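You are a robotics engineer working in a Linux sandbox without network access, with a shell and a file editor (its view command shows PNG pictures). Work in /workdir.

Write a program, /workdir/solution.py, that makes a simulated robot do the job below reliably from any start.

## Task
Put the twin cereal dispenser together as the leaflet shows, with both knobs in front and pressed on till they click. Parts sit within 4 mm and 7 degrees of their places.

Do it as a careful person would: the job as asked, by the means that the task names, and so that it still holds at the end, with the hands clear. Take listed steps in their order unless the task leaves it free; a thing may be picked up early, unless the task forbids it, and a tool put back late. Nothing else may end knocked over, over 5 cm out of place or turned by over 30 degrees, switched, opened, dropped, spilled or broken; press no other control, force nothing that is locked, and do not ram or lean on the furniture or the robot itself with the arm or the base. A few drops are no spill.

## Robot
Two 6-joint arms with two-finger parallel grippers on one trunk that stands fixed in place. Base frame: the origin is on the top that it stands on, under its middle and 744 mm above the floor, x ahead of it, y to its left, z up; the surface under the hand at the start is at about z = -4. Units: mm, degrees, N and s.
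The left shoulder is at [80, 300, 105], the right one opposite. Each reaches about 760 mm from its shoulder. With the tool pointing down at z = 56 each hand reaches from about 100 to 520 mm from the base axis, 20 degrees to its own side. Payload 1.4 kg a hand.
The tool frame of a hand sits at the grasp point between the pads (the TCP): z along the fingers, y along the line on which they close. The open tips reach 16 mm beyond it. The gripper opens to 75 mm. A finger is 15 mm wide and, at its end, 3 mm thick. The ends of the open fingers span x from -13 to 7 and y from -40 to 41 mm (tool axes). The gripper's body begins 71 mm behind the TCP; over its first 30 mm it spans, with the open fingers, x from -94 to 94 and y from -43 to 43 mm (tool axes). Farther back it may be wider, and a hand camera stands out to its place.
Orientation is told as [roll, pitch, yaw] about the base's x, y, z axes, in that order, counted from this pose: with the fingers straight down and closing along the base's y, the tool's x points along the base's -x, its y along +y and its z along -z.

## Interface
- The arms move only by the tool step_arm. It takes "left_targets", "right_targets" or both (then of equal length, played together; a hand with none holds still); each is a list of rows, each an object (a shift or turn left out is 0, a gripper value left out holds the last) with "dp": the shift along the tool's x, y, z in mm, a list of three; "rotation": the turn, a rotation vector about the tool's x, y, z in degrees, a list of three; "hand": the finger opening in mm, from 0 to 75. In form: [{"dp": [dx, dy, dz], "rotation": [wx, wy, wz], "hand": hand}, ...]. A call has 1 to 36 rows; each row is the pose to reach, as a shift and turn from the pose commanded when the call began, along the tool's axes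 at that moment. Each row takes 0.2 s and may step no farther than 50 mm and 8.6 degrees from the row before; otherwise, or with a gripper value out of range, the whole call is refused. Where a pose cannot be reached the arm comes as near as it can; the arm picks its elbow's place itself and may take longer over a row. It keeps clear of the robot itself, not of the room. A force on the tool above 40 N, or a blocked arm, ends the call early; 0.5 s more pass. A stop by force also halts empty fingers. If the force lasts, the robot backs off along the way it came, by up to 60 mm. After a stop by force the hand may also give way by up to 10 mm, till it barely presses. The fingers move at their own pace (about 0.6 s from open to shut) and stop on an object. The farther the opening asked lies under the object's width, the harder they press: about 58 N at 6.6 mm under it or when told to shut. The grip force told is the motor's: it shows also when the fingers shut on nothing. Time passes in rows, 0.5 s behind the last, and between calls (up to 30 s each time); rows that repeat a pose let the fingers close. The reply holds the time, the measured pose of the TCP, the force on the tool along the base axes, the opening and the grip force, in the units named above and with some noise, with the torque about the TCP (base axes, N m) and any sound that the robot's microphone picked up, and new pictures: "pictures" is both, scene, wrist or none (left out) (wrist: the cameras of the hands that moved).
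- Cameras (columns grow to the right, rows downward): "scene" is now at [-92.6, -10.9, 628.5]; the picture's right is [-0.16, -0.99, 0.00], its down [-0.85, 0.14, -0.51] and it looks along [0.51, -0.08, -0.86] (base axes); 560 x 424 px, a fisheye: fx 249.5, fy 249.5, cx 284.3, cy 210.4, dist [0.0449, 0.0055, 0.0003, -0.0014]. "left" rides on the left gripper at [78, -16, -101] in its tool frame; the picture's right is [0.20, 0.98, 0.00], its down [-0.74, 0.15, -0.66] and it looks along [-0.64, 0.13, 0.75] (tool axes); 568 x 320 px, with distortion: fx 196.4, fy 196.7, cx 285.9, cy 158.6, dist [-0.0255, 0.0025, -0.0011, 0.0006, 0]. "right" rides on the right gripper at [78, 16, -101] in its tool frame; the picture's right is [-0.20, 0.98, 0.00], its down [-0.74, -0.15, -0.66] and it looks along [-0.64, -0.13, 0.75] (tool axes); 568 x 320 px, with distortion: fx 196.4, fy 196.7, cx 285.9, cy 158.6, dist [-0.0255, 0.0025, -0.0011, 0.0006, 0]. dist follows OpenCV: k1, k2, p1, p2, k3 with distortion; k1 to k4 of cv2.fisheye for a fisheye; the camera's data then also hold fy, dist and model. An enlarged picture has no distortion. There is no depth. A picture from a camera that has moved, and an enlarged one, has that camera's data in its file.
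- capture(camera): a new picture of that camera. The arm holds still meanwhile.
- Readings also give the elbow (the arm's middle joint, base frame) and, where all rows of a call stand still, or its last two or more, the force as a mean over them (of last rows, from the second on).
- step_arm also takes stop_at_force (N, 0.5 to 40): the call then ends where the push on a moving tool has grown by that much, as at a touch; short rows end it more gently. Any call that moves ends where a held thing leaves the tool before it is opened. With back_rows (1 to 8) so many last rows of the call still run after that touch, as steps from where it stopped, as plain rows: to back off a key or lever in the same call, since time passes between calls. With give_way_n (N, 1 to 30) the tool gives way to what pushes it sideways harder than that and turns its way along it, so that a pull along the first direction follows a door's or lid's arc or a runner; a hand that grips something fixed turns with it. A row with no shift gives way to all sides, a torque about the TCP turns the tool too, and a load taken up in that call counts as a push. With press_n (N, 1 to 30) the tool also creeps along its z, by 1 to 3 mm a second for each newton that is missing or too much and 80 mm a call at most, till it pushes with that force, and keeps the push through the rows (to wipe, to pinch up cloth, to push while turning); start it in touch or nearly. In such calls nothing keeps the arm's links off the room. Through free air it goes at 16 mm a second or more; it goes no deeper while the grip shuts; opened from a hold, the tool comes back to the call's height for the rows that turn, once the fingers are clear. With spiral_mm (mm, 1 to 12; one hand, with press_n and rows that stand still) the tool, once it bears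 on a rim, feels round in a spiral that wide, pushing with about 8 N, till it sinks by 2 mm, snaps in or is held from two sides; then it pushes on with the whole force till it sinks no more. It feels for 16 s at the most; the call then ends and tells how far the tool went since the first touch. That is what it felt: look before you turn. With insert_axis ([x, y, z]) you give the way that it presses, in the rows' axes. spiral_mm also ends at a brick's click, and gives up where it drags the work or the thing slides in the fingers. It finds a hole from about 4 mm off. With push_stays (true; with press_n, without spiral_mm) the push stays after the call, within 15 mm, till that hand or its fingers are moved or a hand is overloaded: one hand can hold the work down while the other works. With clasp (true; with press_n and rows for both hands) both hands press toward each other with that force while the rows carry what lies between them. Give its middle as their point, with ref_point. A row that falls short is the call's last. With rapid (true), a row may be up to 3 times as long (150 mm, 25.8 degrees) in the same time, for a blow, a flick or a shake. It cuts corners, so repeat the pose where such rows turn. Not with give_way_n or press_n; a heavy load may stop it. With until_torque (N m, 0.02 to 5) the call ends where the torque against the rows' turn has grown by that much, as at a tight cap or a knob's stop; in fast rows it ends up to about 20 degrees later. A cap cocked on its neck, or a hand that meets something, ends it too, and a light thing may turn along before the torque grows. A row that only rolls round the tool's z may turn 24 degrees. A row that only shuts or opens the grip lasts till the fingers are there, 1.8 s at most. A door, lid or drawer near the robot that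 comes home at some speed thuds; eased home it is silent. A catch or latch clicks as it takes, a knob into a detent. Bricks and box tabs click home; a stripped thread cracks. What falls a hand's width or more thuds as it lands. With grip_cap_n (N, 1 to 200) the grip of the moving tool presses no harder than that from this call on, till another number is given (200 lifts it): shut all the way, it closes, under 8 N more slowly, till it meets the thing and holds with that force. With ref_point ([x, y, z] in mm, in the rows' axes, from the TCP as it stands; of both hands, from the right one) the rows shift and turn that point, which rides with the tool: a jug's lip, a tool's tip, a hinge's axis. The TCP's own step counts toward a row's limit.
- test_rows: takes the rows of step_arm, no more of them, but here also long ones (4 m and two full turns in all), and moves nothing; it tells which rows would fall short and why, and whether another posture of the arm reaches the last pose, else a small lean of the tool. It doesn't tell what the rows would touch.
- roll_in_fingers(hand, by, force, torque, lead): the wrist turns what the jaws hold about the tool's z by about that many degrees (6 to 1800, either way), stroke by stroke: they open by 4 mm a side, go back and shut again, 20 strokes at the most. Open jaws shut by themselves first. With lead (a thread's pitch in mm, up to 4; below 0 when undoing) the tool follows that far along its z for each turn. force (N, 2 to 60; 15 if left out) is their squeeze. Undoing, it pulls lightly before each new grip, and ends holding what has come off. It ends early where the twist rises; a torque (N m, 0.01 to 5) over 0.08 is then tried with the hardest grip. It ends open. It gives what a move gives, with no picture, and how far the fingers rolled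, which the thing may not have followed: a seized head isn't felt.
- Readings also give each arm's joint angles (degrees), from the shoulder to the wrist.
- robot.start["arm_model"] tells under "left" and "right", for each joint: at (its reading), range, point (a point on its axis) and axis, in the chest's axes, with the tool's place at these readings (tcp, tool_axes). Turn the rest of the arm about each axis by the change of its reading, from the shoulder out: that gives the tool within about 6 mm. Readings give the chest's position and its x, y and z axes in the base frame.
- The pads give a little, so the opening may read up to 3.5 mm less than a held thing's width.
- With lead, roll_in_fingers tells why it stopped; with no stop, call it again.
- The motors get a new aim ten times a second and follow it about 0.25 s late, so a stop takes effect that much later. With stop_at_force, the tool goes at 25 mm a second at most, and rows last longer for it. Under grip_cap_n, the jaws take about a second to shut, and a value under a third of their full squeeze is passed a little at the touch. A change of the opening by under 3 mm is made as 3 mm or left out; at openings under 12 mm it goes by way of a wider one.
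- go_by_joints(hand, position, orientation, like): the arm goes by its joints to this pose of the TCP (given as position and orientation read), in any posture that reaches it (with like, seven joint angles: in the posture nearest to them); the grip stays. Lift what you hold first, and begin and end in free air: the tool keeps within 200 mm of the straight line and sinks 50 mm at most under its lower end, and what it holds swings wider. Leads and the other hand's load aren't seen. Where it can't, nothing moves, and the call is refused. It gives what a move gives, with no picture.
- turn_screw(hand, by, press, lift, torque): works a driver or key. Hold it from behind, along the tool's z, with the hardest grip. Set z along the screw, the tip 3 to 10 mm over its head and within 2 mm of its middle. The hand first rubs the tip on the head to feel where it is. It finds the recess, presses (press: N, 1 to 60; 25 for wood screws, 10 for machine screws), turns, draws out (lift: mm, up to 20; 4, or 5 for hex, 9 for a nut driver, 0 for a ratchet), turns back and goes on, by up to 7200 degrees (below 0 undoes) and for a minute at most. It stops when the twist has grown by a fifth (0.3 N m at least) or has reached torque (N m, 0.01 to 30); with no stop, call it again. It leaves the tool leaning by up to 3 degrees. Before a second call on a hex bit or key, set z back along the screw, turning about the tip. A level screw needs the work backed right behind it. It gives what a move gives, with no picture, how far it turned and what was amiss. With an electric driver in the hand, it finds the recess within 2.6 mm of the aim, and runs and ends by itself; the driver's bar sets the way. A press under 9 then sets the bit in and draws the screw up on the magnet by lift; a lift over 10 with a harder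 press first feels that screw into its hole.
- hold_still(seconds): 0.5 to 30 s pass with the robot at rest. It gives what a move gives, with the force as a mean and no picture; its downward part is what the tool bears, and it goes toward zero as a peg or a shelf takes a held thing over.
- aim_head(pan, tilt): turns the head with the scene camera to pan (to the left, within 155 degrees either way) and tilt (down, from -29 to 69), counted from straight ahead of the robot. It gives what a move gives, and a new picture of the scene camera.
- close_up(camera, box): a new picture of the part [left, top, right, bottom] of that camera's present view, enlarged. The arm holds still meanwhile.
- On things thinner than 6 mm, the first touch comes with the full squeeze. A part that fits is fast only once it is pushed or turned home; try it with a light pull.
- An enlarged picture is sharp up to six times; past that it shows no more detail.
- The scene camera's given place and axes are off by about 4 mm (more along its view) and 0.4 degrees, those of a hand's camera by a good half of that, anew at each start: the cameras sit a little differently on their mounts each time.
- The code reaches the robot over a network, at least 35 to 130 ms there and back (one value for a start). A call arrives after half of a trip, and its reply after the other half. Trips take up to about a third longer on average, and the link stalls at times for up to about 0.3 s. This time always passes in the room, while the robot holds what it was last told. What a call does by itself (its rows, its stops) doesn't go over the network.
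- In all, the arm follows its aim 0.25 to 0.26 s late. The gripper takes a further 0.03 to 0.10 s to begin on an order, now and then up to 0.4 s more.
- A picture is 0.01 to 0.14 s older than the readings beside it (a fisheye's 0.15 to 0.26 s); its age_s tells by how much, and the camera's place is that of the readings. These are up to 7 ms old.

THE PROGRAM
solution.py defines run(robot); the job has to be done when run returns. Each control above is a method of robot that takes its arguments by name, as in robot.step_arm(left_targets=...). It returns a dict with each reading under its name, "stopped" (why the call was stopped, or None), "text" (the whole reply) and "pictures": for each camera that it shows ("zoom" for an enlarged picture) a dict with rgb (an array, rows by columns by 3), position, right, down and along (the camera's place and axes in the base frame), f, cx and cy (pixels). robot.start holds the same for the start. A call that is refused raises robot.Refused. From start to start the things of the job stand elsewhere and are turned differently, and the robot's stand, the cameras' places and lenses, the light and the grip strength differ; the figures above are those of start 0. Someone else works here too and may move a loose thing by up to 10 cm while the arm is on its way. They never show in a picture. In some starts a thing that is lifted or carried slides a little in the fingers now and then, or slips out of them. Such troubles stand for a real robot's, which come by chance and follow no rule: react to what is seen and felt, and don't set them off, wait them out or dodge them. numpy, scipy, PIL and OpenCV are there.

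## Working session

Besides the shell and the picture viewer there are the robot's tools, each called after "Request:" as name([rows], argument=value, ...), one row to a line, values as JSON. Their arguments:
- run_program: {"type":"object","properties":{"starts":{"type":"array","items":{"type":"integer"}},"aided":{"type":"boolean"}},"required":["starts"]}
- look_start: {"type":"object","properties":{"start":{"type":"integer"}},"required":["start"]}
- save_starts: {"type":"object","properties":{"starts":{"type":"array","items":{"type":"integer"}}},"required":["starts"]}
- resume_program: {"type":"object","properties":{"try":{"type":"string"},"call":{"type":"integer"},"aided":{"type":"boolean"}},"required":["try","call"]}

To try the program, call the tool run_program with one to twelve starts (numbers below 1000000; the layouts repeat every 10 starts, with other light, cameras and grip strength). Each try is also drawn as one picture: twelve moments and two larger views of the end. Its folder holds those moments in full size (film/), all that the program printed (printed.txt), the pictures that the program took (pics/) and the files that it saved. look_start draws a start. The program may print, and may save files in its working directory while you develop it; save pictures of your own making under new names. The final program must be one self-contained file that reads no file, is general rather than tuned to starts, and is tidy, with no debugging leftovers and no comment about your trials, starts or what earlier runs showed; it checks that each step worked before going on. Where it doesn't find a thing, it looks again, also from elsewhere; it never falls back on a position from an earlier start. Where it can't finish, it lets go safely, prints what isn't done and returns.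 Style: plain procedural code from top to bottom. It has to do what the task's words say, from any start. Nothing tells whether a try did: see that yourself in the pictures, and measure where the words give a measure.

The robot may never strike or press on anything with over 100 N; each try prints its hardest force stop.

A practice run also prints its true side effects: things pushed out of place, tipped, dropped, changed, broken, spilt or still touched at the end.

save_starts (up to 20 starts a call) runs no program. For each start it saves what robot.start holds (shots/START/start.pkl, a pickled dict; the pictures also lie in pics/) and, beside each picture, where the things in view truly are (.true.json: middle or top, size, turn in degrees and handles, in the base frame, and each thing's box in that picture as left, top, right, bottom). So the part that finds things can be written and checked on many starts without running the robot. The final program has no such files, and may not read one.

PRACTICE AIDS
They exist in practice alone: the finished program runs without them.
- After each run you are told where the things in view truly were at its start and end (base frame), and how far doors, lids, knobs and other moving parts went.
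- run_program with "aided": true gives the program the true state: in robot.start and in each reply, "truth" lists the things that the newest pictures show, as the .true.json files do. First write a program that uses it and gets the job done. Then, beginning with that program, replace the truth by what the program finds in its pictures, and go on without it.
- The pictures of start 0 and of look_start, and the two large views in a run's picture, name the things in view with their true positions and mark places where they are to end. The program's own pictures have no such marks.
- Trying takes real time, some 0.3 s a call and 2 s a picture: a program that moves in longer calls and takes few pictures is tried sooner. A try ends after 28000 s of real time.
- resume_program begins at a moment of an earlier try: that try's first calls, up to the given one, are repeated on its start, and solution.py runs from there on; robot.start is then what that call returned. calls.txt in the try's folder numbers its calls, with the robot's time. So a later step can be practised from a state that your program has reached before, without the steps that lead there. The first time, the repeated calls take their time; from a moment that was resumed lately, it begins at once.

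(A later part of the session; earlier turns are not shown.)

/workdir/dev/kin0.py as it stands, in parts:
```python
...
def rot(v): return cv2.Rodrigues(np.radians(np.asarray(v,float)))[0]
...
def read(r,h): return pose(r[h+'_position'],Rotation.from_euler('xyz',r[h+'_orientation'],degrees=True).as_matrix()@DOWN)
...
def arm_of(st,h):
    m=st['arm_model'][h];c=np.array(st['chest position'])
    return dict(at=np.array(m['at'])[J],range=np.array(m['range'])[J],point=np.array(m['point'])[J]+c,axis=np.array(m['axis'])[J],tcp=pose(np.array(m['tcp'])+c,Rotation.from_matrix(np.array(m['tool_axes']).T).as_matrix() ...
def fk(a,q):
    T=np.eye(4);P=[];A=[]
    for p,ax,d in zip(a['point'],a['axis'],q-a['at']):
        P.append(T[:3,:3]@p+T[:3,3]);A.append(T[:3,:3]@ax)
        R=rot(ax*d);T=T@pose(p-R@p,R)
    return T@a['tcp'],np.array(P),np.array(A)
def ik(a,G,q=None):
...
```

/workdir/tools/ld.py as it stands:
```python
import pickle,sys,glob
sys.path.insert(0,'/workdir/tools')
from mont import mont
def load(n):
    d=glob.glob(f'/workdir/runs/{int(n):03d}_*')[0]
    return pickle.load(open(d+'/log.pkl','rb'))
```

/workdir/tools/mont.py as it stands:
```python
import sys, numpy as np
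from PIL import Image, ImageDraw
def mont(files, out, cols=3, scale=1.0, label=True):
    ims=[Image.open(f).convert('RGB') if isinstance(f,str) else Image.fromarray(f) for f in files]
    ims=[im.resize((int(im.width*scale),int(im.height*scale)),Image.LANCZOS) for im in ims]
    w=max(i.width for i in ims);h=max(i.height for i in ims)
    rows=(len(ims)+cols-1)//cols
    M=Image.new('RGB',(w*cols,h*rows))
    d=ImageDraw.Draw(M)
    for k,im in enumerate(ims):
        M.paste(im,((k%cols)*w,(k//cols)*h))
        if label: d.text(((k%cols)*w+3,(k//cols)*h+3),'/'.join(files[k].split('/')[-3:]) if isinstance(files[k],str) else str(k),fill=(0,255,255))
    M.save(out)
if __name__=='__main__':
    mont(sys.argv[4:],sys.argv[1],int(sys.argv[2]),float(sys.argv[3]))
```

View /workdir/v/a.png

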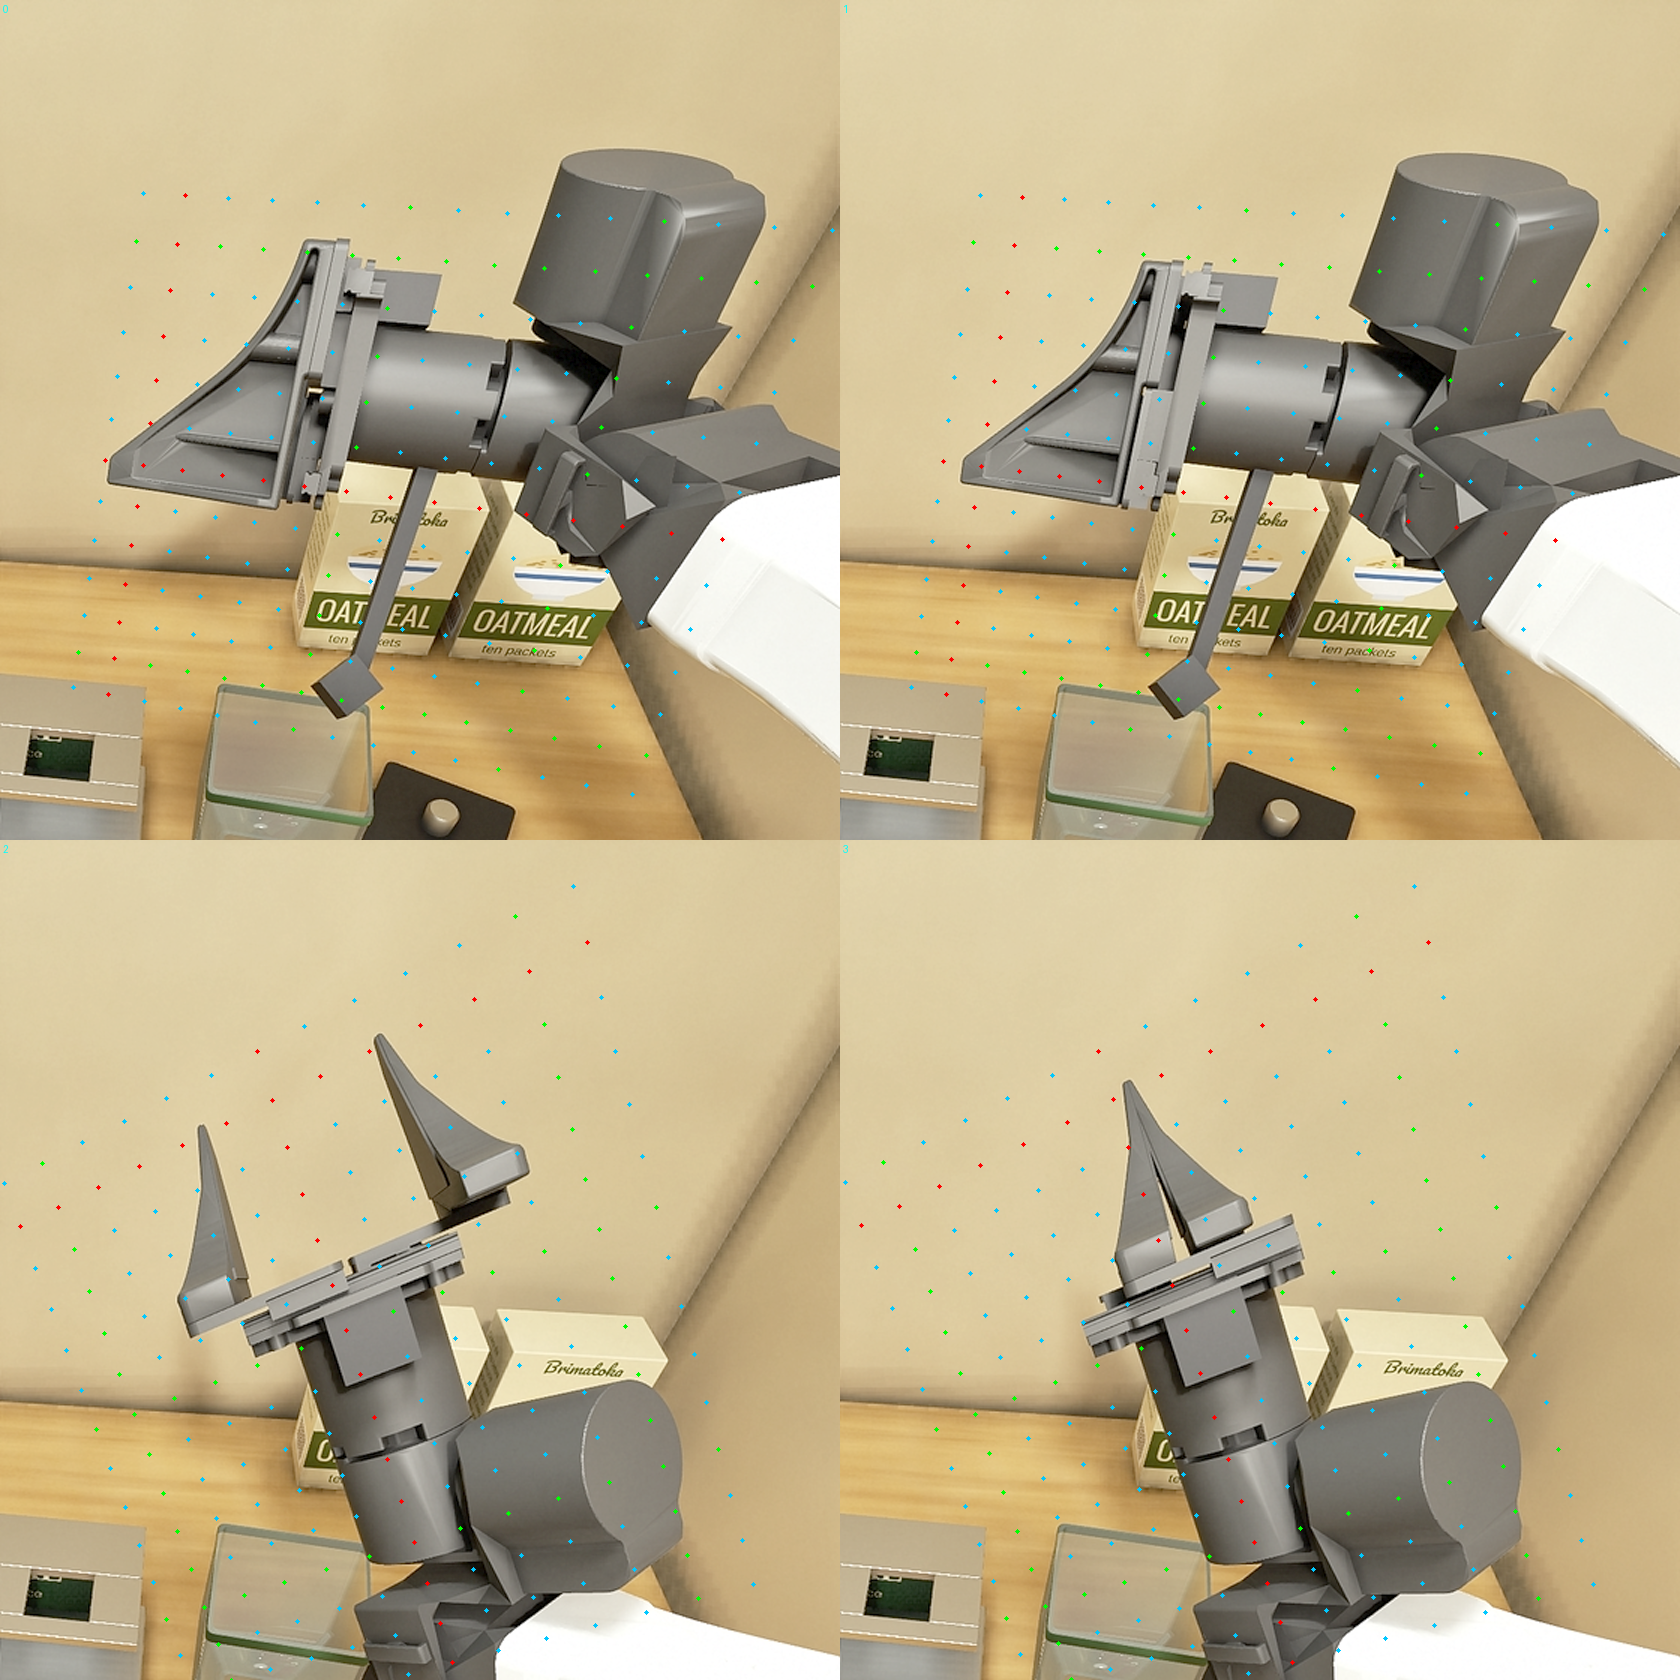

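```bash
cd /workdir && python3 - <<'EOF'
exec(open('tools/ld.py').read());exec(open('dev/kin0.py').read())
np.set_printoptions(precision=2,suppress=True,linewidth=200,floatmode='fixed',sign=' ')
L=load(5)
h='right';a=arm_of(L[0][2],h)
pq=None;E=[]
for i,(n,k,r,c) in enumerate(L):
    if n=='step_arm' and h+'_targets' in k:
        q=np.array(r[h+'_joint angles'])[J]
        qc,e=ik(a,c[h],q); qr,e=ik(a,read(r,h),q)
        E.append(np.r_[fk(a,q)[0][:3,3]-read(r,h)[:3,3]])
        if 19<=i<=100 and (i>=52 or 33<i<52): print(i,'dcmd',qc-pq,'err',qr-qc, round(r['time']-pt,1),len(k[h+'_targets']))
        pq=qc;pt=r['time']
print(np.abs(E).max(0))
EOF
```

```text
34 dcmd [-0.20  0.08  4.65 -8.04 -5.09 -4.19] err [ 0.29  0.01 -0.67  1.02  0.54  0.39] 1.0 2
35 dcmd [ 0.20 -0.09 -4.61  8.01  5.09  4.20] err [ 0.14  0.50  0.38 -0.45 -0.37 -0.27] 1.0 2
36 dcmd [  1.50 -18.67  14.74  19.69  55.32  41.37] err [-0.21  0.06  0.08 -0.30 -0.64 -0.55] 3.0 12
37 dcmd [  6.58   0.75   0.68 -13.18  -2.37  -8.71] err [-0.31 -0.62 -0.51  0.76  0.29  0.49] 1.2 3
38 dcmd [ -4.81  -3.66  -0.79   1.52  -3.50 -14.48] err [ 0.33  1.01  0.20  0.01  0.36  0.21] 1.1 2
39 dcmd [  4.66  -2.83   4.50  19.75 -19.55   0.85] err [-0.35  0.30 -0.03 -0.46  0.40 -0.18] 1.8 6
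40 dcmd [  0.72   4.77 -11.05  10.84   3.68   6.57] err [-0.23 -1.14  1.41 -0.83 -0.26 -0.26] 0.9 2
41 dcmd [ -0.72  -4.76  11.04 -10.83  -3.68  -6.57] err [ 0.23  0.85 -0.54  0.63  0.28  0.40] 1.0 2
42 dcmd [-0.97 -3.47  9.09 -9.72 -4.36 -6.46] err [ 0.32  0.72 -0.61  0.94  0.38  0.32] 1.0 2
43 dcmd [ 0.96  3.45 -9.05  9.69  4.35  6.46] err [-0.40 -0.79  0.88 -0.64 -0.39 -0.23] 1.0 2
44 dcmd [ -8.51  -3.89  11.99 -25.67   9.88  -8.08] err [ 0.22  1.13 -0.88  0.77 -0.59  0.65] 1.4 4
45 dcmd [  9.51  19.23 -35.88  42.10  -3.96   2.67] err [-0.38 -0.64  0.88 -0.64  0.34 -0.26] 1.6 5
46 dcmd [ -6.83 -10.58   8.76 -31.97  -0.97  -6.02] err [ 0.19  1.33 -1.32  1.17  0.25  0.38] 1.8 6
47 dcmd [  6.75 -11.24   3.16  27.20  13.70  13.25] err [-0.18  1.06 -0.86 -0.23 -0.54 -0.07] 1.5 5
48 dcmd [  1.47   7.63 -15.89  10.51   3.95   8.79] err [-0.56 -2.54  4.61 -0.68 -1.28 -1.94] 1.0 2
49 dcmd [ -1.46  -7.63  15.88 -10.51  -3.95  -8.79] err [ 0.17 -0.76  2.23 -1.94 -0.43 -1.01] 1.0 2
50 dcmd [ -1.85  -5.12  11.21 -10.76  -4.98  -8.47] err [ 0.31 -0.24  1.35 -1.31 -0.44 -1.22] 1.0 2
51 dcmd [  1.85   5.12 -11.21  10.76   4.98   8.47] err [-0.38 -2.32  4.05 -3.56 -1.15 -2.03] 0.9 2
52 dcmd [ -2.09  26.80 -12.08  -0.49  10.36  37.53] err [ 0.64 -2.07  3.47 -3.18 -0.37 -1.74] 2.0 7
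53 dcmd [-0.10  0.22 -0.35  0.09 -0.04 -0.11] err [ 0.52 -1.94  3.27 -3.15 -0.41 -1.69] 0.8 1
54 dcmd [-0.10  0.22 -0.36  0.09 -0.04 -0.11] err [ 0.51 -1.84  3.29 -3.23 -0.37 -1.59] 0.8 1
55 dcmd [-0.10  0.22 -0.36  0.09 -0.04 -0.10] err [ 0.59 -1.85  3.25 -3.26 -0.30 -1.48] 0.7 1
56 dcmd [-0.10  0.22 -0.37  0.10 -0.04 -0.10] err [ 0.58 -2.08  3.63 -3.47 -0.22 -1.36] 0.8 1
57 dcmd [-0.20  0.46 -0.75  0.20 -0.08 -0.21] err [ 0.50 -1.91  3.41 -3.45 -0.25 -1.27] 1.0 1
58 dcmd [-0.20  0.47 -0.78  0.22 -0.08 -0.21] err [ 0.58 -1.64  2.84 -3.15 -0.11 -1.13] 0.7 1
59 dcmd [ 0.10 -0.24  0.39 -0.11  0.04  0.10] err [ 0.47 -1.42  2.46 -3.04 -0.15 -1.24] 0.8 1
60 dcmd [ 0.10 -0.23  0.38 -0.10  0.04  0.10] err [ 0.40 -1.17  2.05 -2.91 -0.18 -1.30] 0.8 1
61 dcmd [ 0.10 -0.23  0.38 -0.10  0.04  0.10] err [ 0.32 -1.10  2.08 -2.93 -0.25 -1.41] 0.7 1
62 dcmd [ 0.10 -0.23  0.37 -0.10  0.04  0.10] err [ 0.22 -0.87  1.71 -2.84 -0.29 -1.52] 0.8 1
63 dcmd [ 0.10 -0.23  0.37 -0.10  0.04  0.10] err [ 0.25 -0.62  1.82 -2.74 -0.29 -1.62] 0.8 1
64 dcmd [ 0.10 -0.23  0.37 -0.10  0.04  0.10] err [ 0.22 -0.54  2.51 -2.76 -0.30 -1.64] 0.8 1
65 dcmd [ 0.21 -0.44  0.71 -0.18  0.08  0.21] err [ 0.08 -0.19  2.13 -2.53 -0.39 -1.75] 0.7 1
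66 dcmd [ 0.21 -0.43  0.69 -0.17  0.08  0.21] err [-0.09 -0.29  2.34 -2.59 -0.49 -1.78] 0.8 1
67 dcmd [ 0.21 -0.42  0.66 -0.15  0.08  0.21] err [-0.06 -0.14  1.99 -2.49 -0.58 -1.89] 0.8 1
68 dcmd [-0.42  0.84 -1.35  0.32 -0.17 -0.43] err [ 0.18 -0.65  2.69 -2.49 -0.41 -1.44] 0.7 1
69 dcmd [ 0.08  0.32 -0.53  0.25  0.03  0.09] err [ 0.15 -0.95  2.82 -2.71 -0.49 -1.47] 0.8 1
70 dcmd [ 0.08  0.32 -0.54  0.25  0.03  0.09] err [ 0.10 -1.21  2.70 -2.92 -0.47 -1.53] 0.8 1
71 dcmd [ 0.08  0.33 -0.55  0.26  0.03  0.09] err [ 0.05 -1.43  2.59 -3.08 -0.48 -1.63] 0.8 1
72 dcmd [ 0.08  0.33 -0.55  0.26  0.03  0.09] err [-0.01 -1.80  3.18 -3.37 -0.55 -1.79] 0.8 1
73 dcmd [ 0.17  0.68 -1.15  0.54  0.07  0.17] err [-0.13 -1.90  3.41 -3.59 -0.62 -1.84] 0.8 1
74 dcmd [ 0.17  0.71 -1.21  0.58  0.07  0.17] err [-0.21 -1.55  2.82 -3.27 -0.70 -1.96] 0.7 1
75 dcmd [-0.08 -0.35  0.60 -0.29 -0.03 -0.08] err [-0.15 -1.29  2.35 -3.07 -0.70 -1.84] 0.8 1
76 dcmd [-0.08 -0.35  0.59 -0.28 -0.03 -0.08] err [-0.07 -1.05  2.04 -2.92 -0.64 -1.82] 0.8 1
77 dcmd [-0.08 -0.35  0.59 -0.28 -0.03 -0.09] err [ 0.03 -0.77  2.74 -2.75 -0.57 -1.63] 0.8 1
78 dcmd [-0.08 -0.33  0.56 -0.27 -0.03 -0.09] err [ 0.09 -0.49  2.29 -2.55 -0.55 -1.57] 0.7 1
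79 dcmd [-0.08 -0.33  0.56 -0.26 -0.03 -0.09] err [ 0.09 -0.16  1.95 -2.37 -0.52 -1.57] 0.8 1
80 dcmd [-0.08 -0.33  0.55 -0.26 -0.03 -0.09] err [ 0.15 -0.11  1.99 -2.42 -0.49 -1.51] 0.8 1
81 dcmd [-0.17 -0.64  1.06 -0.50 -0.07 -0.17] err [ 0.24  0.11  1.59 -2.15 -0.41 -1.31] 0.7 1
82 dcmd [-0.17 -0.62  1.03 -0.48 -0.07 -0.17] err [ 0.33  0.15  1.53 -2.17 -0.31 -1.26] 0.8 1
83 dcmd [-0.17 -0.60  0.99 -0.47 -0.07 -0.18] err [ 0.39  0.16  1.59 -2.25 -0.33 -1.29] 0.8 1
84 dcmd [ 0.34  1.22 -2.01  0.94  0.14  0.35] err [ 0.22 -0.95  3.36 -3.19 -0.44 -1.63] 0.7 1
85 dcmd [ 0.00  0.18 -0.54  0.37  0.00 -0.00] err [ 0.18 -0.92  3.12 -3.26 -0.41 -1.55] 0.8 1
86 dcmd [ 0.00  0.19 -0.56  0.37  0.00  0.00] err [ 0.15 -1.07  2.53 -3.19 -0.46 -1.62] 0.8 1
87 dcmd [-0.00  0.19 -0.56  0.37  0.00 -0.00] err [ 0.18 -1.44  3.13 -3.56 -0.45 -1.66] 0.7 1
88 dcmd [ 0.00  0.19 -0.58  0.38  0.00 -0.00] err [ 0.21 -1.57  3.07 -3.47 -0.40 -1.60] 0.8 1
89 dcmd [-0.00  0.40 -1.18  0.78 -0.00 -0.00] err [ 0.24 -1.78  3.56 -3.74 -0.38 -1.57] 0.8 1
90 dcmd [-0.00  0.43 -1.24  0.80 -0.00 -0.00] err [ 0.19 -2.18  4.18 -4.05 -0.48 -1.65] 0.8 1
91 dcmd [ 0.00 -0.22  0.62 -0.40  0.00  0.00] err [ 0.29 -2.00  3.73 -3.78 -0.48 -1.66] 0.7 1
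92 dcmd [ 0.00 -0.21  0.61 -0.40  0.00  0.00] err [ 0.20 -1.63  2.84 -3.18 -0.40 -1.61] 0.8 1
93 dcmd [ 0.00 -0.20  0.60 -0.39  0.00  0.00] err [ 0.20 -1.40  2.19 -2.76 -0.40 -1.61] 0.8 1
94 dcmd [-0.00 -0.20  0.59 -0.39 -0.00  0.00] err [ 0.15 -1.40  2.49 -2.74 -0.39 -1.59] 0.7 1
95 dcmd [ 0.00 -0.19  0.57 -0.38  0.00  0.00] err [ 0.15 -1.21  1.92 -2.37 -0.39 -1.59] 0.8 1
96 dcmd [-0.00 -0.19  0.57 -0.38 -0.00 -0.00] err [ 0.17 -1.00  2.19 -2.52 -0.38 -1.59] 0.8 1
97 dcmd [ 0.00 -0.36  1.09 -0.73 -0.00  0.00] err [ 0.29 -0.65  1.77 -2.17 -0.41 -1.54] 0.7 1
98 dcmd [-0.00 -0.34  1.06 -0.72 -0.00  0.00] err [ 0.19 -0.50  1.80 -2.21 -0.41 -1.63] 0.8 1
99 dcmd [-0.00 -0.32  1.02 -0.70 -0.00  0.00] err [ 0.20 -0.16  1.49 -2.08 -0.41 -1.56] 0.8 1
100 dcmd [-0.00  0.66 -2.07  1.41 -0.00 -0.00] err [ 0.16 -0.70  2.73 -2.99 -0.46 -1.60] 0.7 1
[ 0.56  0.51  0.81]
```

```bash
cd /workdir && python3 - <<'EOF'
exec(open('tools/ld.py').read());exec(open('dev/kin0.py').read())
L=load(5)
ims=[]
for i,(n,k,r,c) in enumerate(L):
    if n=='step_arm' and r['pictures']: ims.append(list(r['pictures'].values())[0]['rgb'])
z=[r['pictures']['zoom']['rgb'] for (n,k,r,c) in L if n=='close_up' and k['camera']!='scene']
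mont(ims[:48:8]+[z[0],z[2],z[5]],'v/a.png',3)
import json
c=json.load(open('runs/003_start3/pics/002_zoom.json'))
def bp(u,v,z):
    d=np.array(c['along'])+np.array(c['right'])*(u-c['cx'])/c['f']+np.array(c['down'])*(v-c['cy'])/c['f']
    p=c['position']+d*(z-c['position'][2])/d[2]
    return (rot([0,0,3])@(p-[412,86,-6])).round(1)
for n,u,v,z in [('top',108,111,107),('top',507,167,107),('top',491,315,107),('top',45,254,107),('h',139,183,107),('h',218,194,107),('h',200,254,107),('h',116,242,107),('h',353,213,107),('h',436,226,107),('h',427,290,107),('h',339,277,107),('base',38,397,2),('base',479,471,2),('baseb',501,272,2)]: print(n,bp(u,v,z))
EOF
```

```text
top [ 67.1 123.6 113. ]
top [  67.8 -125.4  113. ]
top [ -48.  -126.7  113. ]
top [-54.9 124.  113. ]
h [ 10.1  87.3 113. ]
h [ 10.7  39.3 113. ]
h [-37.2  38.3 113. ]
h [-38.   87.3 113. ]
h [ 11.7 -41.1 113. ]
h [ 11.2 -89.5 113. ]
h [-37.5 -90.5 113. ]
h [-38.1 -41.4 113. ]
base [-82.2 134.6   8. ]
base [ -80.  -136.1    8. ]
baseb [  76.9 -135.     8. ]
```

View /workdir/v/a.png

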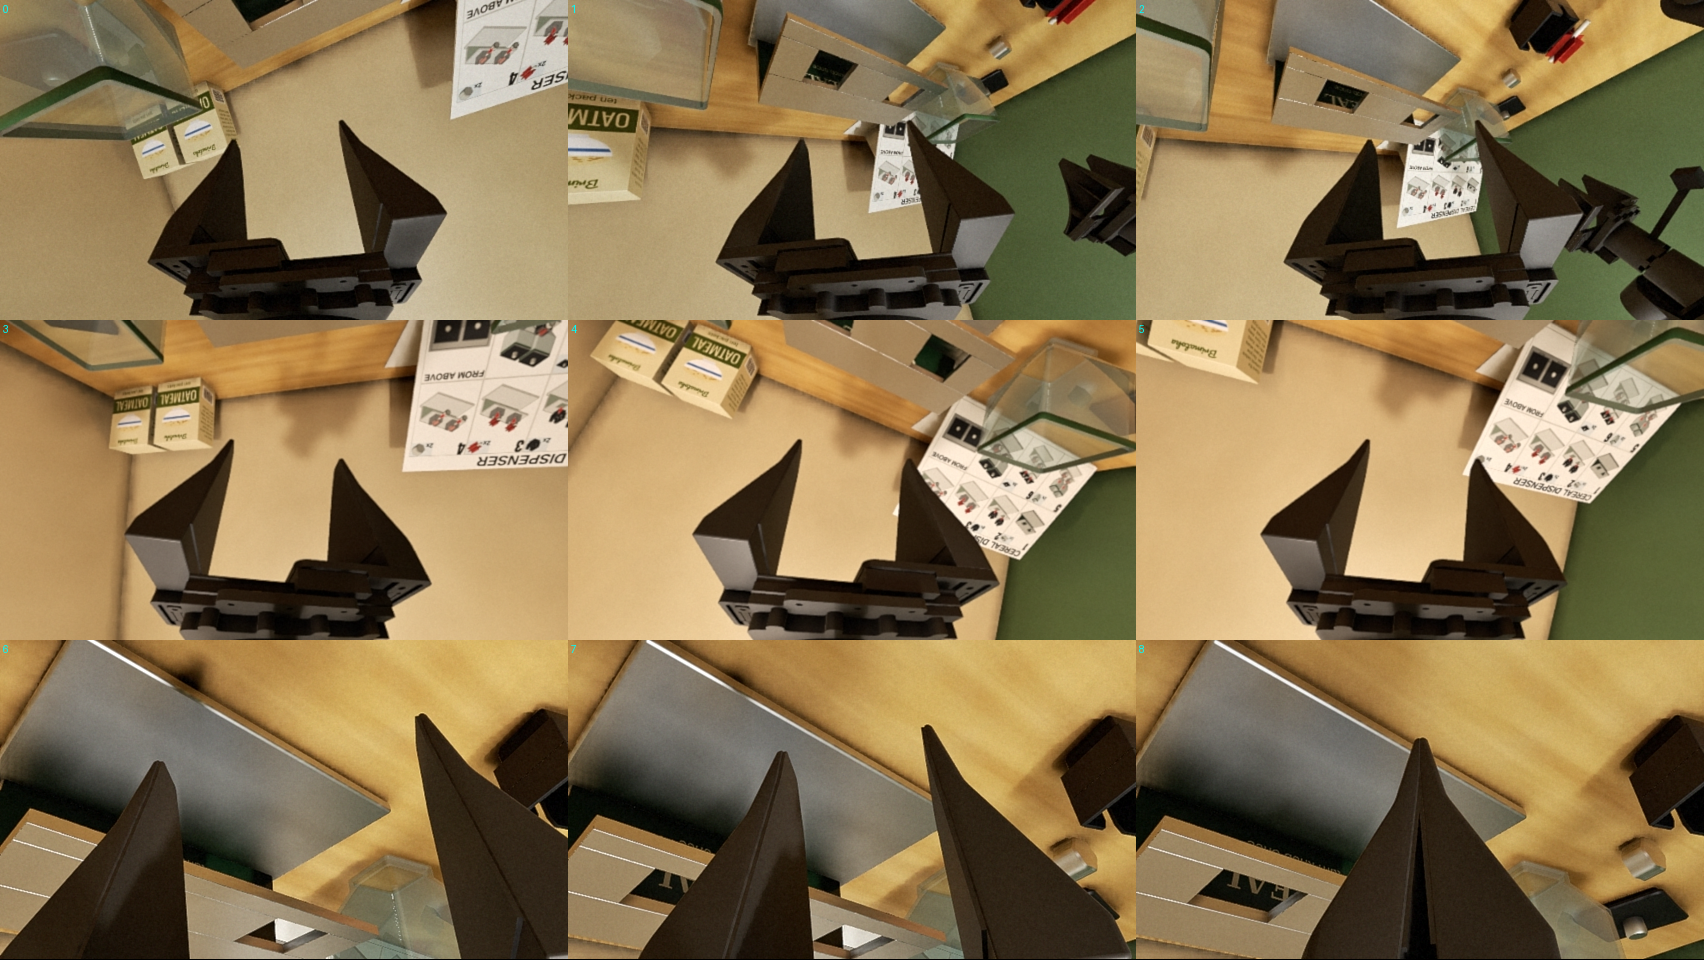

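```bash
mkdir -p /workdir/src && cd /workdir && cat > src/a_geom.py <<'EOF'
"""Assembles the twin cereal dispenser: chutes, wheels, knobs, hoppers, lids.

Units are mm, degrees and N. A pose is a 4 x 4 matrix. Every part has x pointing
from the dispenser's front to its back and z up.
"""
import itertools

import cv2
import numpy as np
from scipy.spatial import ConvexHull
from scipy.spatial.transform import Rotation

# ---------------------------------------------------------------- geometry

DOWN = np.diag([-1.0, 1.0, -1.0])
norm = np.linalg.norm


def rot(vector):
    return cv2.Rodrigues(np.radians(np.asarray(vector, float)))[0]


def rotvec(matrix):
    return Rotation.from_matrix(matrix[:3, :3]).as_rotvec(degrees=True)


def pose(position=(0, 0, 0), turn=(0, 0, 0)):
    result = np.eye(4)
    result[:3, :3] = turn if np.ndim(turn) == 2 else rot(turn)
    result[:3, 3] = position
    return result


def inv(T):
    return pose(-T[:3, :3].T @ T[:3, 3], T[:3, :3].T)


def apply(T, points):
    return np.asarray(points, float) @ T[:3, :3].T + T[:3, 3]


def offset(A, B):
    """Shift and turn that lead from A to B, in A's axes."""
    D = inv(A) @ B
    return np.r_[D[:3, 3], rotvec(D)]


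def moved(T, change):
    return T @ pose(change[:3], change[3:])


def tool_pose(position, heading=0.0, lean=0.0):
    """Fingers down, then leaned to point towards the heading."""
    return pose(position, rot([0, 0, heading]) @ rot([0, -lean, 0]) @ DOWN)


def bearing(vector):
    return np.degrees(np.arctan2(vector[1], vector[0]))


def wrapped(angle, period=360.0):
    return (angle + period / 2) % period - period / 2

EOF
cat > src/b_shapes.py <<'EOF'

# ---------------------------------------------------------------- shapes

def box(xs, ys, zs):
    return np.array(list(itertools.product(xs, ys, zs)), float)


def ring(radius, level, count=24):
    """A circle about z."""
    a = np.arange(count) * 2 * np.pi / count
    return np.c_[radius * np.cos(a), radius * np.sin(a), np.full(count, level)]


def rounded_square(half, corner, level):
    arc = ring(corner, level, 16)[:5] + [half - corner, half - corner, 0]
    return np.vstack(around(arc, 4))


def around(points, count, axis=(0, 0, 1)):
    return [points @ rot(np.multiply(axis, 360 * k / count)).T for k in range(count)]


def along_x(*rings):
    return np.vstack(rings)[:, [2, 0, 1]]


def depth_in(solids, points):
    """How deep the points lie in a union of convex solids; below zero outside."""
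    return np.max([-(points @ s[:, :3].T + s[:, 3]).max(-1) for s in solids], axis=0)


def make_shape(bodies, spacing, clear=()):
    """Convex bodies as planes, with samples along the edges of their union."""
    solids, samples = [], []
    for corners in bodies:
        hull = ConvexHull(corners)
        solids.append(np.unique(hull.equations.round(5), axis=0))
        for face, others in enumerate(hull.neighbors):
            for k, other in enumerate(others):
                n1, n2 = hull.equations[face, :3], hull.equations[other, :3]
                a, b = corners[np.delete(hull.simplices[face], k)]
                length = norm(b - a)
                if other < face or n1 @ n2 > 0.9995 or length < 1.5:
                    continue
                count = max(1, round(length / spacing))
                for s in (np.arange(count) + 0.5) / count:
                    samples.append(np.r_[a + s * (b - a), (b - a) / length, n1, n2])
    point, tangent, n1, n2 = np.split(np.array(samples), 4, axis=1)
    circle = ring(0.25, 0, 24) @ rot([0, 0, 7])
    probes = point + circle[:, :1, None] * n1 + circle[:, 1:2, None] * np.cross(tangent, n1)
    filled = (depth_in(solids, probes) > 0).sum(0)
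    shared = np.sum([depth_in([s], point) > -0.05 for s in solids], axis=0) > 1
    keep = ~shared | (filled < 11)
    return {'point': point[keep], 'tangent': tangent[keep], 'n1': n1[keep], 'n2': n2[keep],
            'solids': solids, 'bodies': bodies, 'spacing': spacing,
            'opaque': [s for k, s in enumerate(solids) if k not in clear]}

EOF
cat > src/d_fit.py <<'EOF'

# ---------------------------------------------------------------- fitting shapes to pictures

def make_frame(T, parent=None, shape=None):
    return {'T': T, 'parent': parent, 'shape': shape}


def lineage(frame):
    return [] if frame is None else [frame] + lineage(frame['parent'])


def where(frame):
    return np.eye(4) if frame is None else where(frame['parent']) @ frame['T']


def attach(frame, parent):
    frame.update(T=inv(where(parent)) @ where(frame), parent=parent)


def told_pose(picture):
    axes = np.c_[picture['right'], picture['down'], picture['along']]
    return pose(picture['position'], Rotation.from_matrix(axes).as_matrix())


def make_view(picture, camera):
    """A picture with its camera's frame and its slopes of brightness and colour."""
    rgb = cv2.GaussianBlur(np.asarray(picture['rgb'], np.float32), (0, 0), 0.9)
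    mixed = rgb @ np.float32([[0.33, 0.7, 0.35], [0.34, -0.7, 0.35], [0.33, 0, -0.7]])
    level = 8 * (cv2.GaussianBlur(mixed[..., 0], (0, 0), 6)[..., None] + 25)
    slopes = [cv2.Sobel(mixed, cv2.CV_32F, *order) / level for order in ((1, 0), (0, 1))]
    return dict(picture, camera=camera, smooth=rgb, slopes=slopes, size=np.array(rgb.shape[1::-1]))


def project(view, points):
    """Pixels of points given in the world."""
    p = apply(inv(where(view['camera'])), points)
    xy = p[..., :2] / np.maximum(p[..., 2:], 1.0)
    r = np.maximum(norm(xy, axis=-1, keepdims=True), 1e-9)
    if view.get('model') == 'fisheye':
        a = np.arctan(r)
        xy = xy * a * np.polyval(list(view['dist'])[::-1] + [1], a * a) / r
    elif 'dist' in view:
        k1, k2, p1, p2, k3 = view['dist']
        r2, skew = np.minimum(r * r, 5), np.array([p2, p1])
        xy = xy * (np.polyval([k3, k2, k1, 1], r2) + 2 * (np.clip(xy, -3, 3) @ skew)[..., None]) + r2 * skew
    return xy * [view['f'], view.get('fy', view['f'])] + [view['cx'], view['cy']]


def in_picture(view, pixels, border=3):
    return ((pixels > border) & (pixels < view['size'] - 1 - border)).all(-1)


def hidden(frame, points, eye, grown):
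    """Which points the frame's shape, grown by so much, hides from the eye."""
    back = inv(where(frame))
    points, eye = apply(back, points), apply(back, eye)
    result = np.zeros(len(points), bool)
    for solid in frame['shape']['opaque']:
        start = points @ solid[:, :3].T + solid[:, 3] - grown
        rate = (eye - points) @ solid[:, :3].T + 1e-9
        enters = np.where(rate < 0, -start / rate, 0).max(1, initial=0)
        leaves = np.where(rate > 0, -start / rate, 1).min(1, initial=1)
        result |= enters < leaves
    return result


def visible_edges(view, frame, blockers=()):
    """Edge samples in view: world points, pixels, outward normals, and which form an outline."""
    shape, T = frame['shape'], where(frame)
    eye = where(view['camera'])[:3, 3]
    sight = apply(inv(T), eye) - shape['point']
    front1, front2 = (shape['n1'] * sight).sum(1) > 0, (shape['n2'] * sight).sum(1) > 0
    sharp = (shape['n1'] * shape['n2']).sum(1) < 0.82
    chosen = np.flatnonzero((front1 != front2) | (front1 & sharp))
    points = apply(T, shape['point'][chosen])
    pixels = project(view, points)
    run = project(view, points + 0.1 * shape['tangent'][chosen] @ T[:3, :3].T) - pixels
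    length = norm(run, axis=1) + 1e-9
    normals = run[:, ::-1] * [1, -1] / length[:, None]
    outward = project(view, points + 0.1 * (shape['n1'] + shape['n2'])[chosen] @ T[:3, :3].T) - pixels
    normals *= np.where((outward * normals).sum(1) < 0, -1, 1)[:, None]
    keep = in_picture(view, pixels) & (length > 0.03 * view['f'] / norm(points - eye, axis=1))
    keep &= ~hidden(frame, points, eye, -0.2)
    for other in blockers:
        if other is not frame:
            keep[keep] = ~hidden(other, points[keep], eye, other['shape'].get('grown', -0.2))
    return points[keep], pixels[keep], normals[keep], (front1 != front2)[chosen][keep]


def sample(image, pixels):
    pixels = pixels.astype(np.float32)
    return cv2.remap(image, pixels[..., 0], pixels[..., 1], cv2.INTER_LINEAR)


def edges_nearby(view, pixels, normals, reach, count=5):
    """Offsets and strengths of the clearest edges that cross each normal."""
    steps = np.arange(-reach, reach + 1)
    line = pixels[:, None] + steps[:, None] * normals[:, None]
    tangents = normals[:, ::-1] * [1, -1]
    gx, gy = (np.mean([sample(slope, line + s * tangents[:, None]) for s in (-2, 0, 2)], axis=0)
              for slope in view['slopes'])
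    nx, ny = normals.T[..., None, None]
    across, lengthwise = norm(gx * nx + gy * ny, axis=2), norm(gx * ny - gy * nx, axis=2)
    before, here, after = across[:, :-2], across[:, 1:-1], across[:, 2:]
    bend = np.maximum(2 * here - before - after, 1e-9)
    power = np.clip(np.minimum(here - 1.5 * lengthwise[:, 1:-1], 4 * bend), 0, None)
    power = power * ((here > before) & (here >= after))
    best = np.argsort(-power, axis=1)[:, :count]
    power = np.take_along_axis(power, best, 1)
    places = np.take_along_axis(steps[1:-1] + np.clip((after - before) / (2 * bend), -1, 1), best, 1)
    return places, 0.7 * power ** 2 / (power ** 2 + 0.012 ** 2) + 0.3 * power / (power + 0.06)


def pixel_rates(view, frame, points, pixels, free):
    """How the pixels move with each free coordinate, per unit of its spread."""
    per_mm = np.stack([(project(view, points + 0.01 * axis) - pixels) * 100 for axis in np.eye(3)], axis=2)
    columns = []
    for loose, spread in free:
        sign = sum(f is loose for f in lineage(frame)) - sum(f is loose for f in lineage(view['camera']))
        T = where(loose)
        shifts = np.broadcast_to(T[:3, :3], (len(points), 3, 3))
        turns = np.radians(np.cross(T[:3, :3].T, (points - T[:3, 3])[:, None])).transpose(0, 2, 1)
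        columns.append(sign * per_mm @ np.concatenate([shifts, turns], axis=2) @ spread)
    return np.concatenate(columns, axis=2)


def gather_edges(views, frames, free, blockers, width):
    """For all samples: rates, offsets and strengths of edges nearby, in units of their precision."""
    rows = []
    for view, (index, frame) in itertools.product(views, enumerate(frames)):
        points, pixels, normals, outline = visible_edges(view, frame, blockers)
        if len(points) < 4:
            continue
        rates = np.einsum('na,nak->nk', normals, pixel_rates(view, frame, points, pixels, free))
        scale = view['f'] / apply(inv(where(view['camera'])), points)[:, 2:]
        unit = np.hypot(0.5, 0.3 * scale)
        reach = np.percentile(width * norm(rates, axis=1) + 4 * unit[:, 0], 80)
        places, strength = edges_nearby(view, pixels, normals, int(np.clip(reach, 5, 70)))
        weight = np.where(outline, 1.0, 0.6) * frame['shape']['spacing'] / 12
        rows.append((rates / unit, places / unit, strength, weight, np.full(len(points), index)))
    return [np.concatenate(column) for column in zip(*rows)]


def settle_on_edges(edges, here, guesses, blur):
    """Draws each guess to the edges near it, ever more sharply; gives the best one."""
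    rates, places, strength, weight, _ = edges
    for sigma in np.r_[np.geomspace(max(blur, 1.2), 1.2, 9), 1.2, 1.2]:
        shift = (guesses - here) @ rates.T
        match = strength * np.exp(-0.5 * ((places - shift[..., None]) / sigma) ** 2)
        share = match ** 2 / (0.03 + (match ** 2).sum(2, keepdims=True)) * (weight[:, None] * 1.2 / sigma)
        stiffness = (rates.T * share.sum(2)[:, None]) @ rates
        pull = (share * places).sum(2) @ rates + stiffness @ here
        stiffness += np.eye(len(here))
        guesses = np.linalg.solve(stiffness, pull[..., None])[..., 0]
    best = np.argmax(3 * match.max(2) @ weight - 0.5 * (guesses ** 2).sum(1))
    return guesses[best], match[best].max(1), stiffness[best]


def fit(views, frames, free, blockers=(), tries=40):
    """Moves the free frames, each within its spread, till the shapes' edges lie on the pictures'.

    Gives the share of each shape's visible edges that were found, and the remaining covariance.
    """
    free = [(frame, np.diag(spread) if np.ndim(spread) == 1 else spread) for frame, spread in free]
    origins = [frame['T'] for frame, _ in free]
    here = np.zeros(6 * len(free))
    for width, count in ((2.5, tries), (0.6, tries // 3), (0.0, 0)) if tries else ((0.0, 0),):
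        edges = gather_edges(views, frames, free, blockers, width)
        if not edges:
            return np.zeros(len(frames)), free[0][1] @ free[0][1].T
        guesses = here + 0.4 * width * np.random.default_rng(count).normal(size=(count + 1, len(here)))
        guesses[0] = here
        blur = 0.2 * width * np.median(norm(edges[0], axis=1))
        here, match, stiffness = settle_on_edges(edges, here, guesses, blur)
        for (frame, spread), origin, change in zip(free, origins, here.reshape(-1, 6)):
            frame['T'] = moved(origin, spread @ change)
    weight, index = edges[3:]
    found = np.bincount(index, weight * match, len(frames)) / (np.bincount(index, weight, len(frames)) + 0.5)
    return found, free[0][1] @ np.linalg.inv(stiffness)[:6, :6] @ free[0][1].T

EOF
cat > tools/dv.py <<'EOF'
import pickle,sys,glob,json,time
sys.path.insert(0,'/workdir/tools')
from mont import mont
from PIL import Image
for f in sorted(glob.glob('/workdir/src/*.py')): exec(compile(open(f).read(),f,'exec'))
np.set_printoptions(precision=2,suppress=True,linewidth=200,floatmode='fixed',sign=' ')
def rundir(n): return glob.glob(f'/workdir/runs/{int(n):03d}_*')[0]
def load(n): return pickle.load(open(rundir(n)+'/log.pkl','rb'))
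def picfile(f):
    c=json.load(open(f[:-4]+'.json'));c['rgb']=np.array(Image.open(f).convert('RGB'));return c
def draw(view,frames,blockers=(),s=1.0,gamma=.8,crop=None):
    im=cv2.resize(np.asarray(view['rgb']),None,fx=s,fy=s,interpolation=cv2.INTER_CUBIC)
    im=(255*(im/255)**gamma).astype(np.uint8)
    allp=[]
    for fr in frames:
        P,px,n,o=visible_edges(view,fr,blockers)
        for p,oo in zip(px,o):
            q=(p+.5)*s-.5;allp.append(q)
            cv2.circle(im,(int(round(q[0]*16)),int(round(q[1]*16))),14,(0,255,255) if oo else (255,0,255),-1,cv2.LINE_AA,4)
    if crop and allp:
        c=((np.min(allp,0)+np.max(allp,0))/2).astype(int);x0=max(0,c[0]-crop[0]//2);y0=max(0,c[1]-crop[1]//2)
        im=im[y0:y0+crop[1],x0:x0+crop[0]]
    return im
EOF
cat > dev/models.py <<'EOF'
def m_stand(p):
    h=p['hole']/2;x=p['hx'];y=p['hy'];zs=(113-p['th'],113);f,b,w=p['f'],p['b'],p['w']
    c=p['c']
    base=np.vstack([box((-80,80),(-135,135),(0,p['bh']-c)),box((c-80,80-c),(c-135,135-c),(p['bh'],))]) if c else box((-80,80),(-135,135),(0,p['bh']))
    return make_shape([base,box((f,x-h),(-w,w),zs),box((x+h,b),(-w,w),zs)]+[box((x-h,x+h),ys,zs) for ys in ((-w,-y-h),(h-y,y-h),(y+h,w))]+[box((p['wf'],b),(-p['ww'],p['ww']),(p['bh'],zs[0]))],6)
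P_stand=dict(hole=48,hx=-15,hy=64,th=6,f=-55,b=65,w=125,bh=8,wf=57,ww=125,c=0)
def m_chute(p):
    o=p['o'];i=o-p['t'];z0=p['z0'];H=p['H'];n=p['n'];c=p['c'];zn=p['zn'];s=p['s'];ii=o-p['t2']
    side=box((-o,o),(i,o),(z0,H))
    cheek=np.array([[x,y,z] for x in (ii,o) for y,z in ((n,z0),(i,z0),(i,H),(n+c,H),(n,H-p['c2']))],float)
    B=around(side,2)+around(cheek,2)+around(cheek*[1,-1,1],2)+around(box((ii,o),(-n,n),(z0,zn)),2)+around(box((-s,s-3),(s-3,s),(0,z0)),4)
    return make_shape(B,3)
P_chute=dict(o=29,t=3,t2=3,z0=16,H=62,n=6,c=4,c2=4,zn=46,s=22.5)
def m_wheel(p):
    r=p['r']
    shaft=along_x(ring(r-p['c'],-p['front']),ring(r,p['c']-p['front']),ring(r,p['L']-p['front']))
    return make_shape([shaft]+around(box((-p['pl'],p['pl']),(3,p['R']),(-p['t'],p['t'])),6,(1,0,0)),3)
P_wheel=dict(r=5,c=1.5,front=53,L=84,pl=22,R=23,t=1.2)
def m_knob(p):
    def lobe(R,x):
        a=np.radians([-30,-20,-10,0,10,20,30]);r=R-p['d']*(1-np.cos(6*a))/2
        return np.vstack([np.c_[np.full(7,x),r*np.cos(a),r*np.sin(a)],[x,0,0]])
    L=p['L']
    return make_shape([np.vstack(around(np.vstack([lobe(p['R']-p['c'],-L),lobe(p['R'],p['c2']-L),lobe(p['R'],L)]),6,(1,0,0)))],2)
P_knob=dict(R=19,d=2.5,c=2,c2=2,L=12)
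def m_lid(p):
    c=p['c']
    plate=np.vstack([rounded_square(p['h'],p['r'],p['z0']),rounded_square(p['h'],p['r'],p['z1']-c),rounded_square(p['h']-c,p['r']-c,p['z1'])])
    k=np.vstack([ring(p['kr'],p['z1']),ring(p['kr'],p['H']-p['kc']),ring(p['kr']-p['kc'],p['H'])])
    return make_shape([plate,k],4)
P_lid=dict(h=56,r=7,z0=8,z1=13,c=1.5,kr=12,kc=2,H=33)
def m_hopper(p):
    h=p['h'];r=p['r'];t=p['t']
    rim=around(box((h-t,h),(r-h,h-r),(p['z0'],p['H'])),4)
    k=p['k']
    body=np.vstack([rounded_square(p['b'],5,p['z0']),rounded_square(p['b'],5,p['zb']),rounded_square(p['k2'],4,p['zk'])])
    collar=np.vstack([rounded_square(k,3,0),rounded_square(k,3,p['zk'])])
    return make_shape(rim+[body,collar],4,clear=(4,5))
P_hopper=dict(h=55,r=7,t=3,z0=142,H=150,b=54,zb=50,k=33,k2=31,zk=12)
EOF
cat > /tmp/t.py <<'EOF'
exec(open('/workdir/tools/dv.py').read());exec(open('/workdir/dev/models.py').read())
T=json.load(open('shots/3/pics/000_scene.true.json'))['things']
ims=[]
for k in (0,1,6,7,8,10):
    t=T[k];n=t['name'].split()[-1]
    pic=picfile(f'runs/003_start3/pics/{2*k+2:03d}_zoom.png');v=make_view(pic,make_frame(told_pose(pic)))
    z=t['centre'][2] if n in('wheel','knob') else -6
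    fr=make_frame(pose(t['centre'][:2]+[z],[0,0,t['yaw']+90])@pose([11 if n=='wheel' else 0,0,0]),None,globals()['m_'+n](globals()['P_'+n]))
    T0=fr['T'];t0=time.time()
    f,C=fit([v],[fr],[(fr,[5,5,.5,.3,.3,2])])
    print(n,len(fr['shape']['point']),f,offset(T0,fr['T']),round(time.time()-t0,2))
    ims.append(draw(v,[fr],s=dict(stand=1.15,hopper=1.2,lid=1.8,chute=2.1,wheel=2.4,knob=4)[n],crop=(560,560)))
mont(ims,'v/a.png',3)
EOF
python3 /tmp/t.py
```

```text
stand 692 [ 0.55] [-4.11 -0.22  0.90  0.40  0.86  0.44] 0.03
chute 640 [ 0.56] [-4.29 -0.60 -0.25  0.28 -0.11 -0.39] 0.03
wheel 942 [ 0.51] [-4.67  3.36  0.08  0.04 -0.13 -0.27] 0.02
hopper 1336 [ 0.45] [-4.54  1.17  0.61  0.07 -0.55  0.07] 0.04
lid 544 [ 0.60] [-8.01  0.00 -0.11  0.14  0.46  0.03] 0.03
knob 384 [ 0.64] [-3.10  5.42 -0.02  0.03 -0.03 -0.53] 0.01
```

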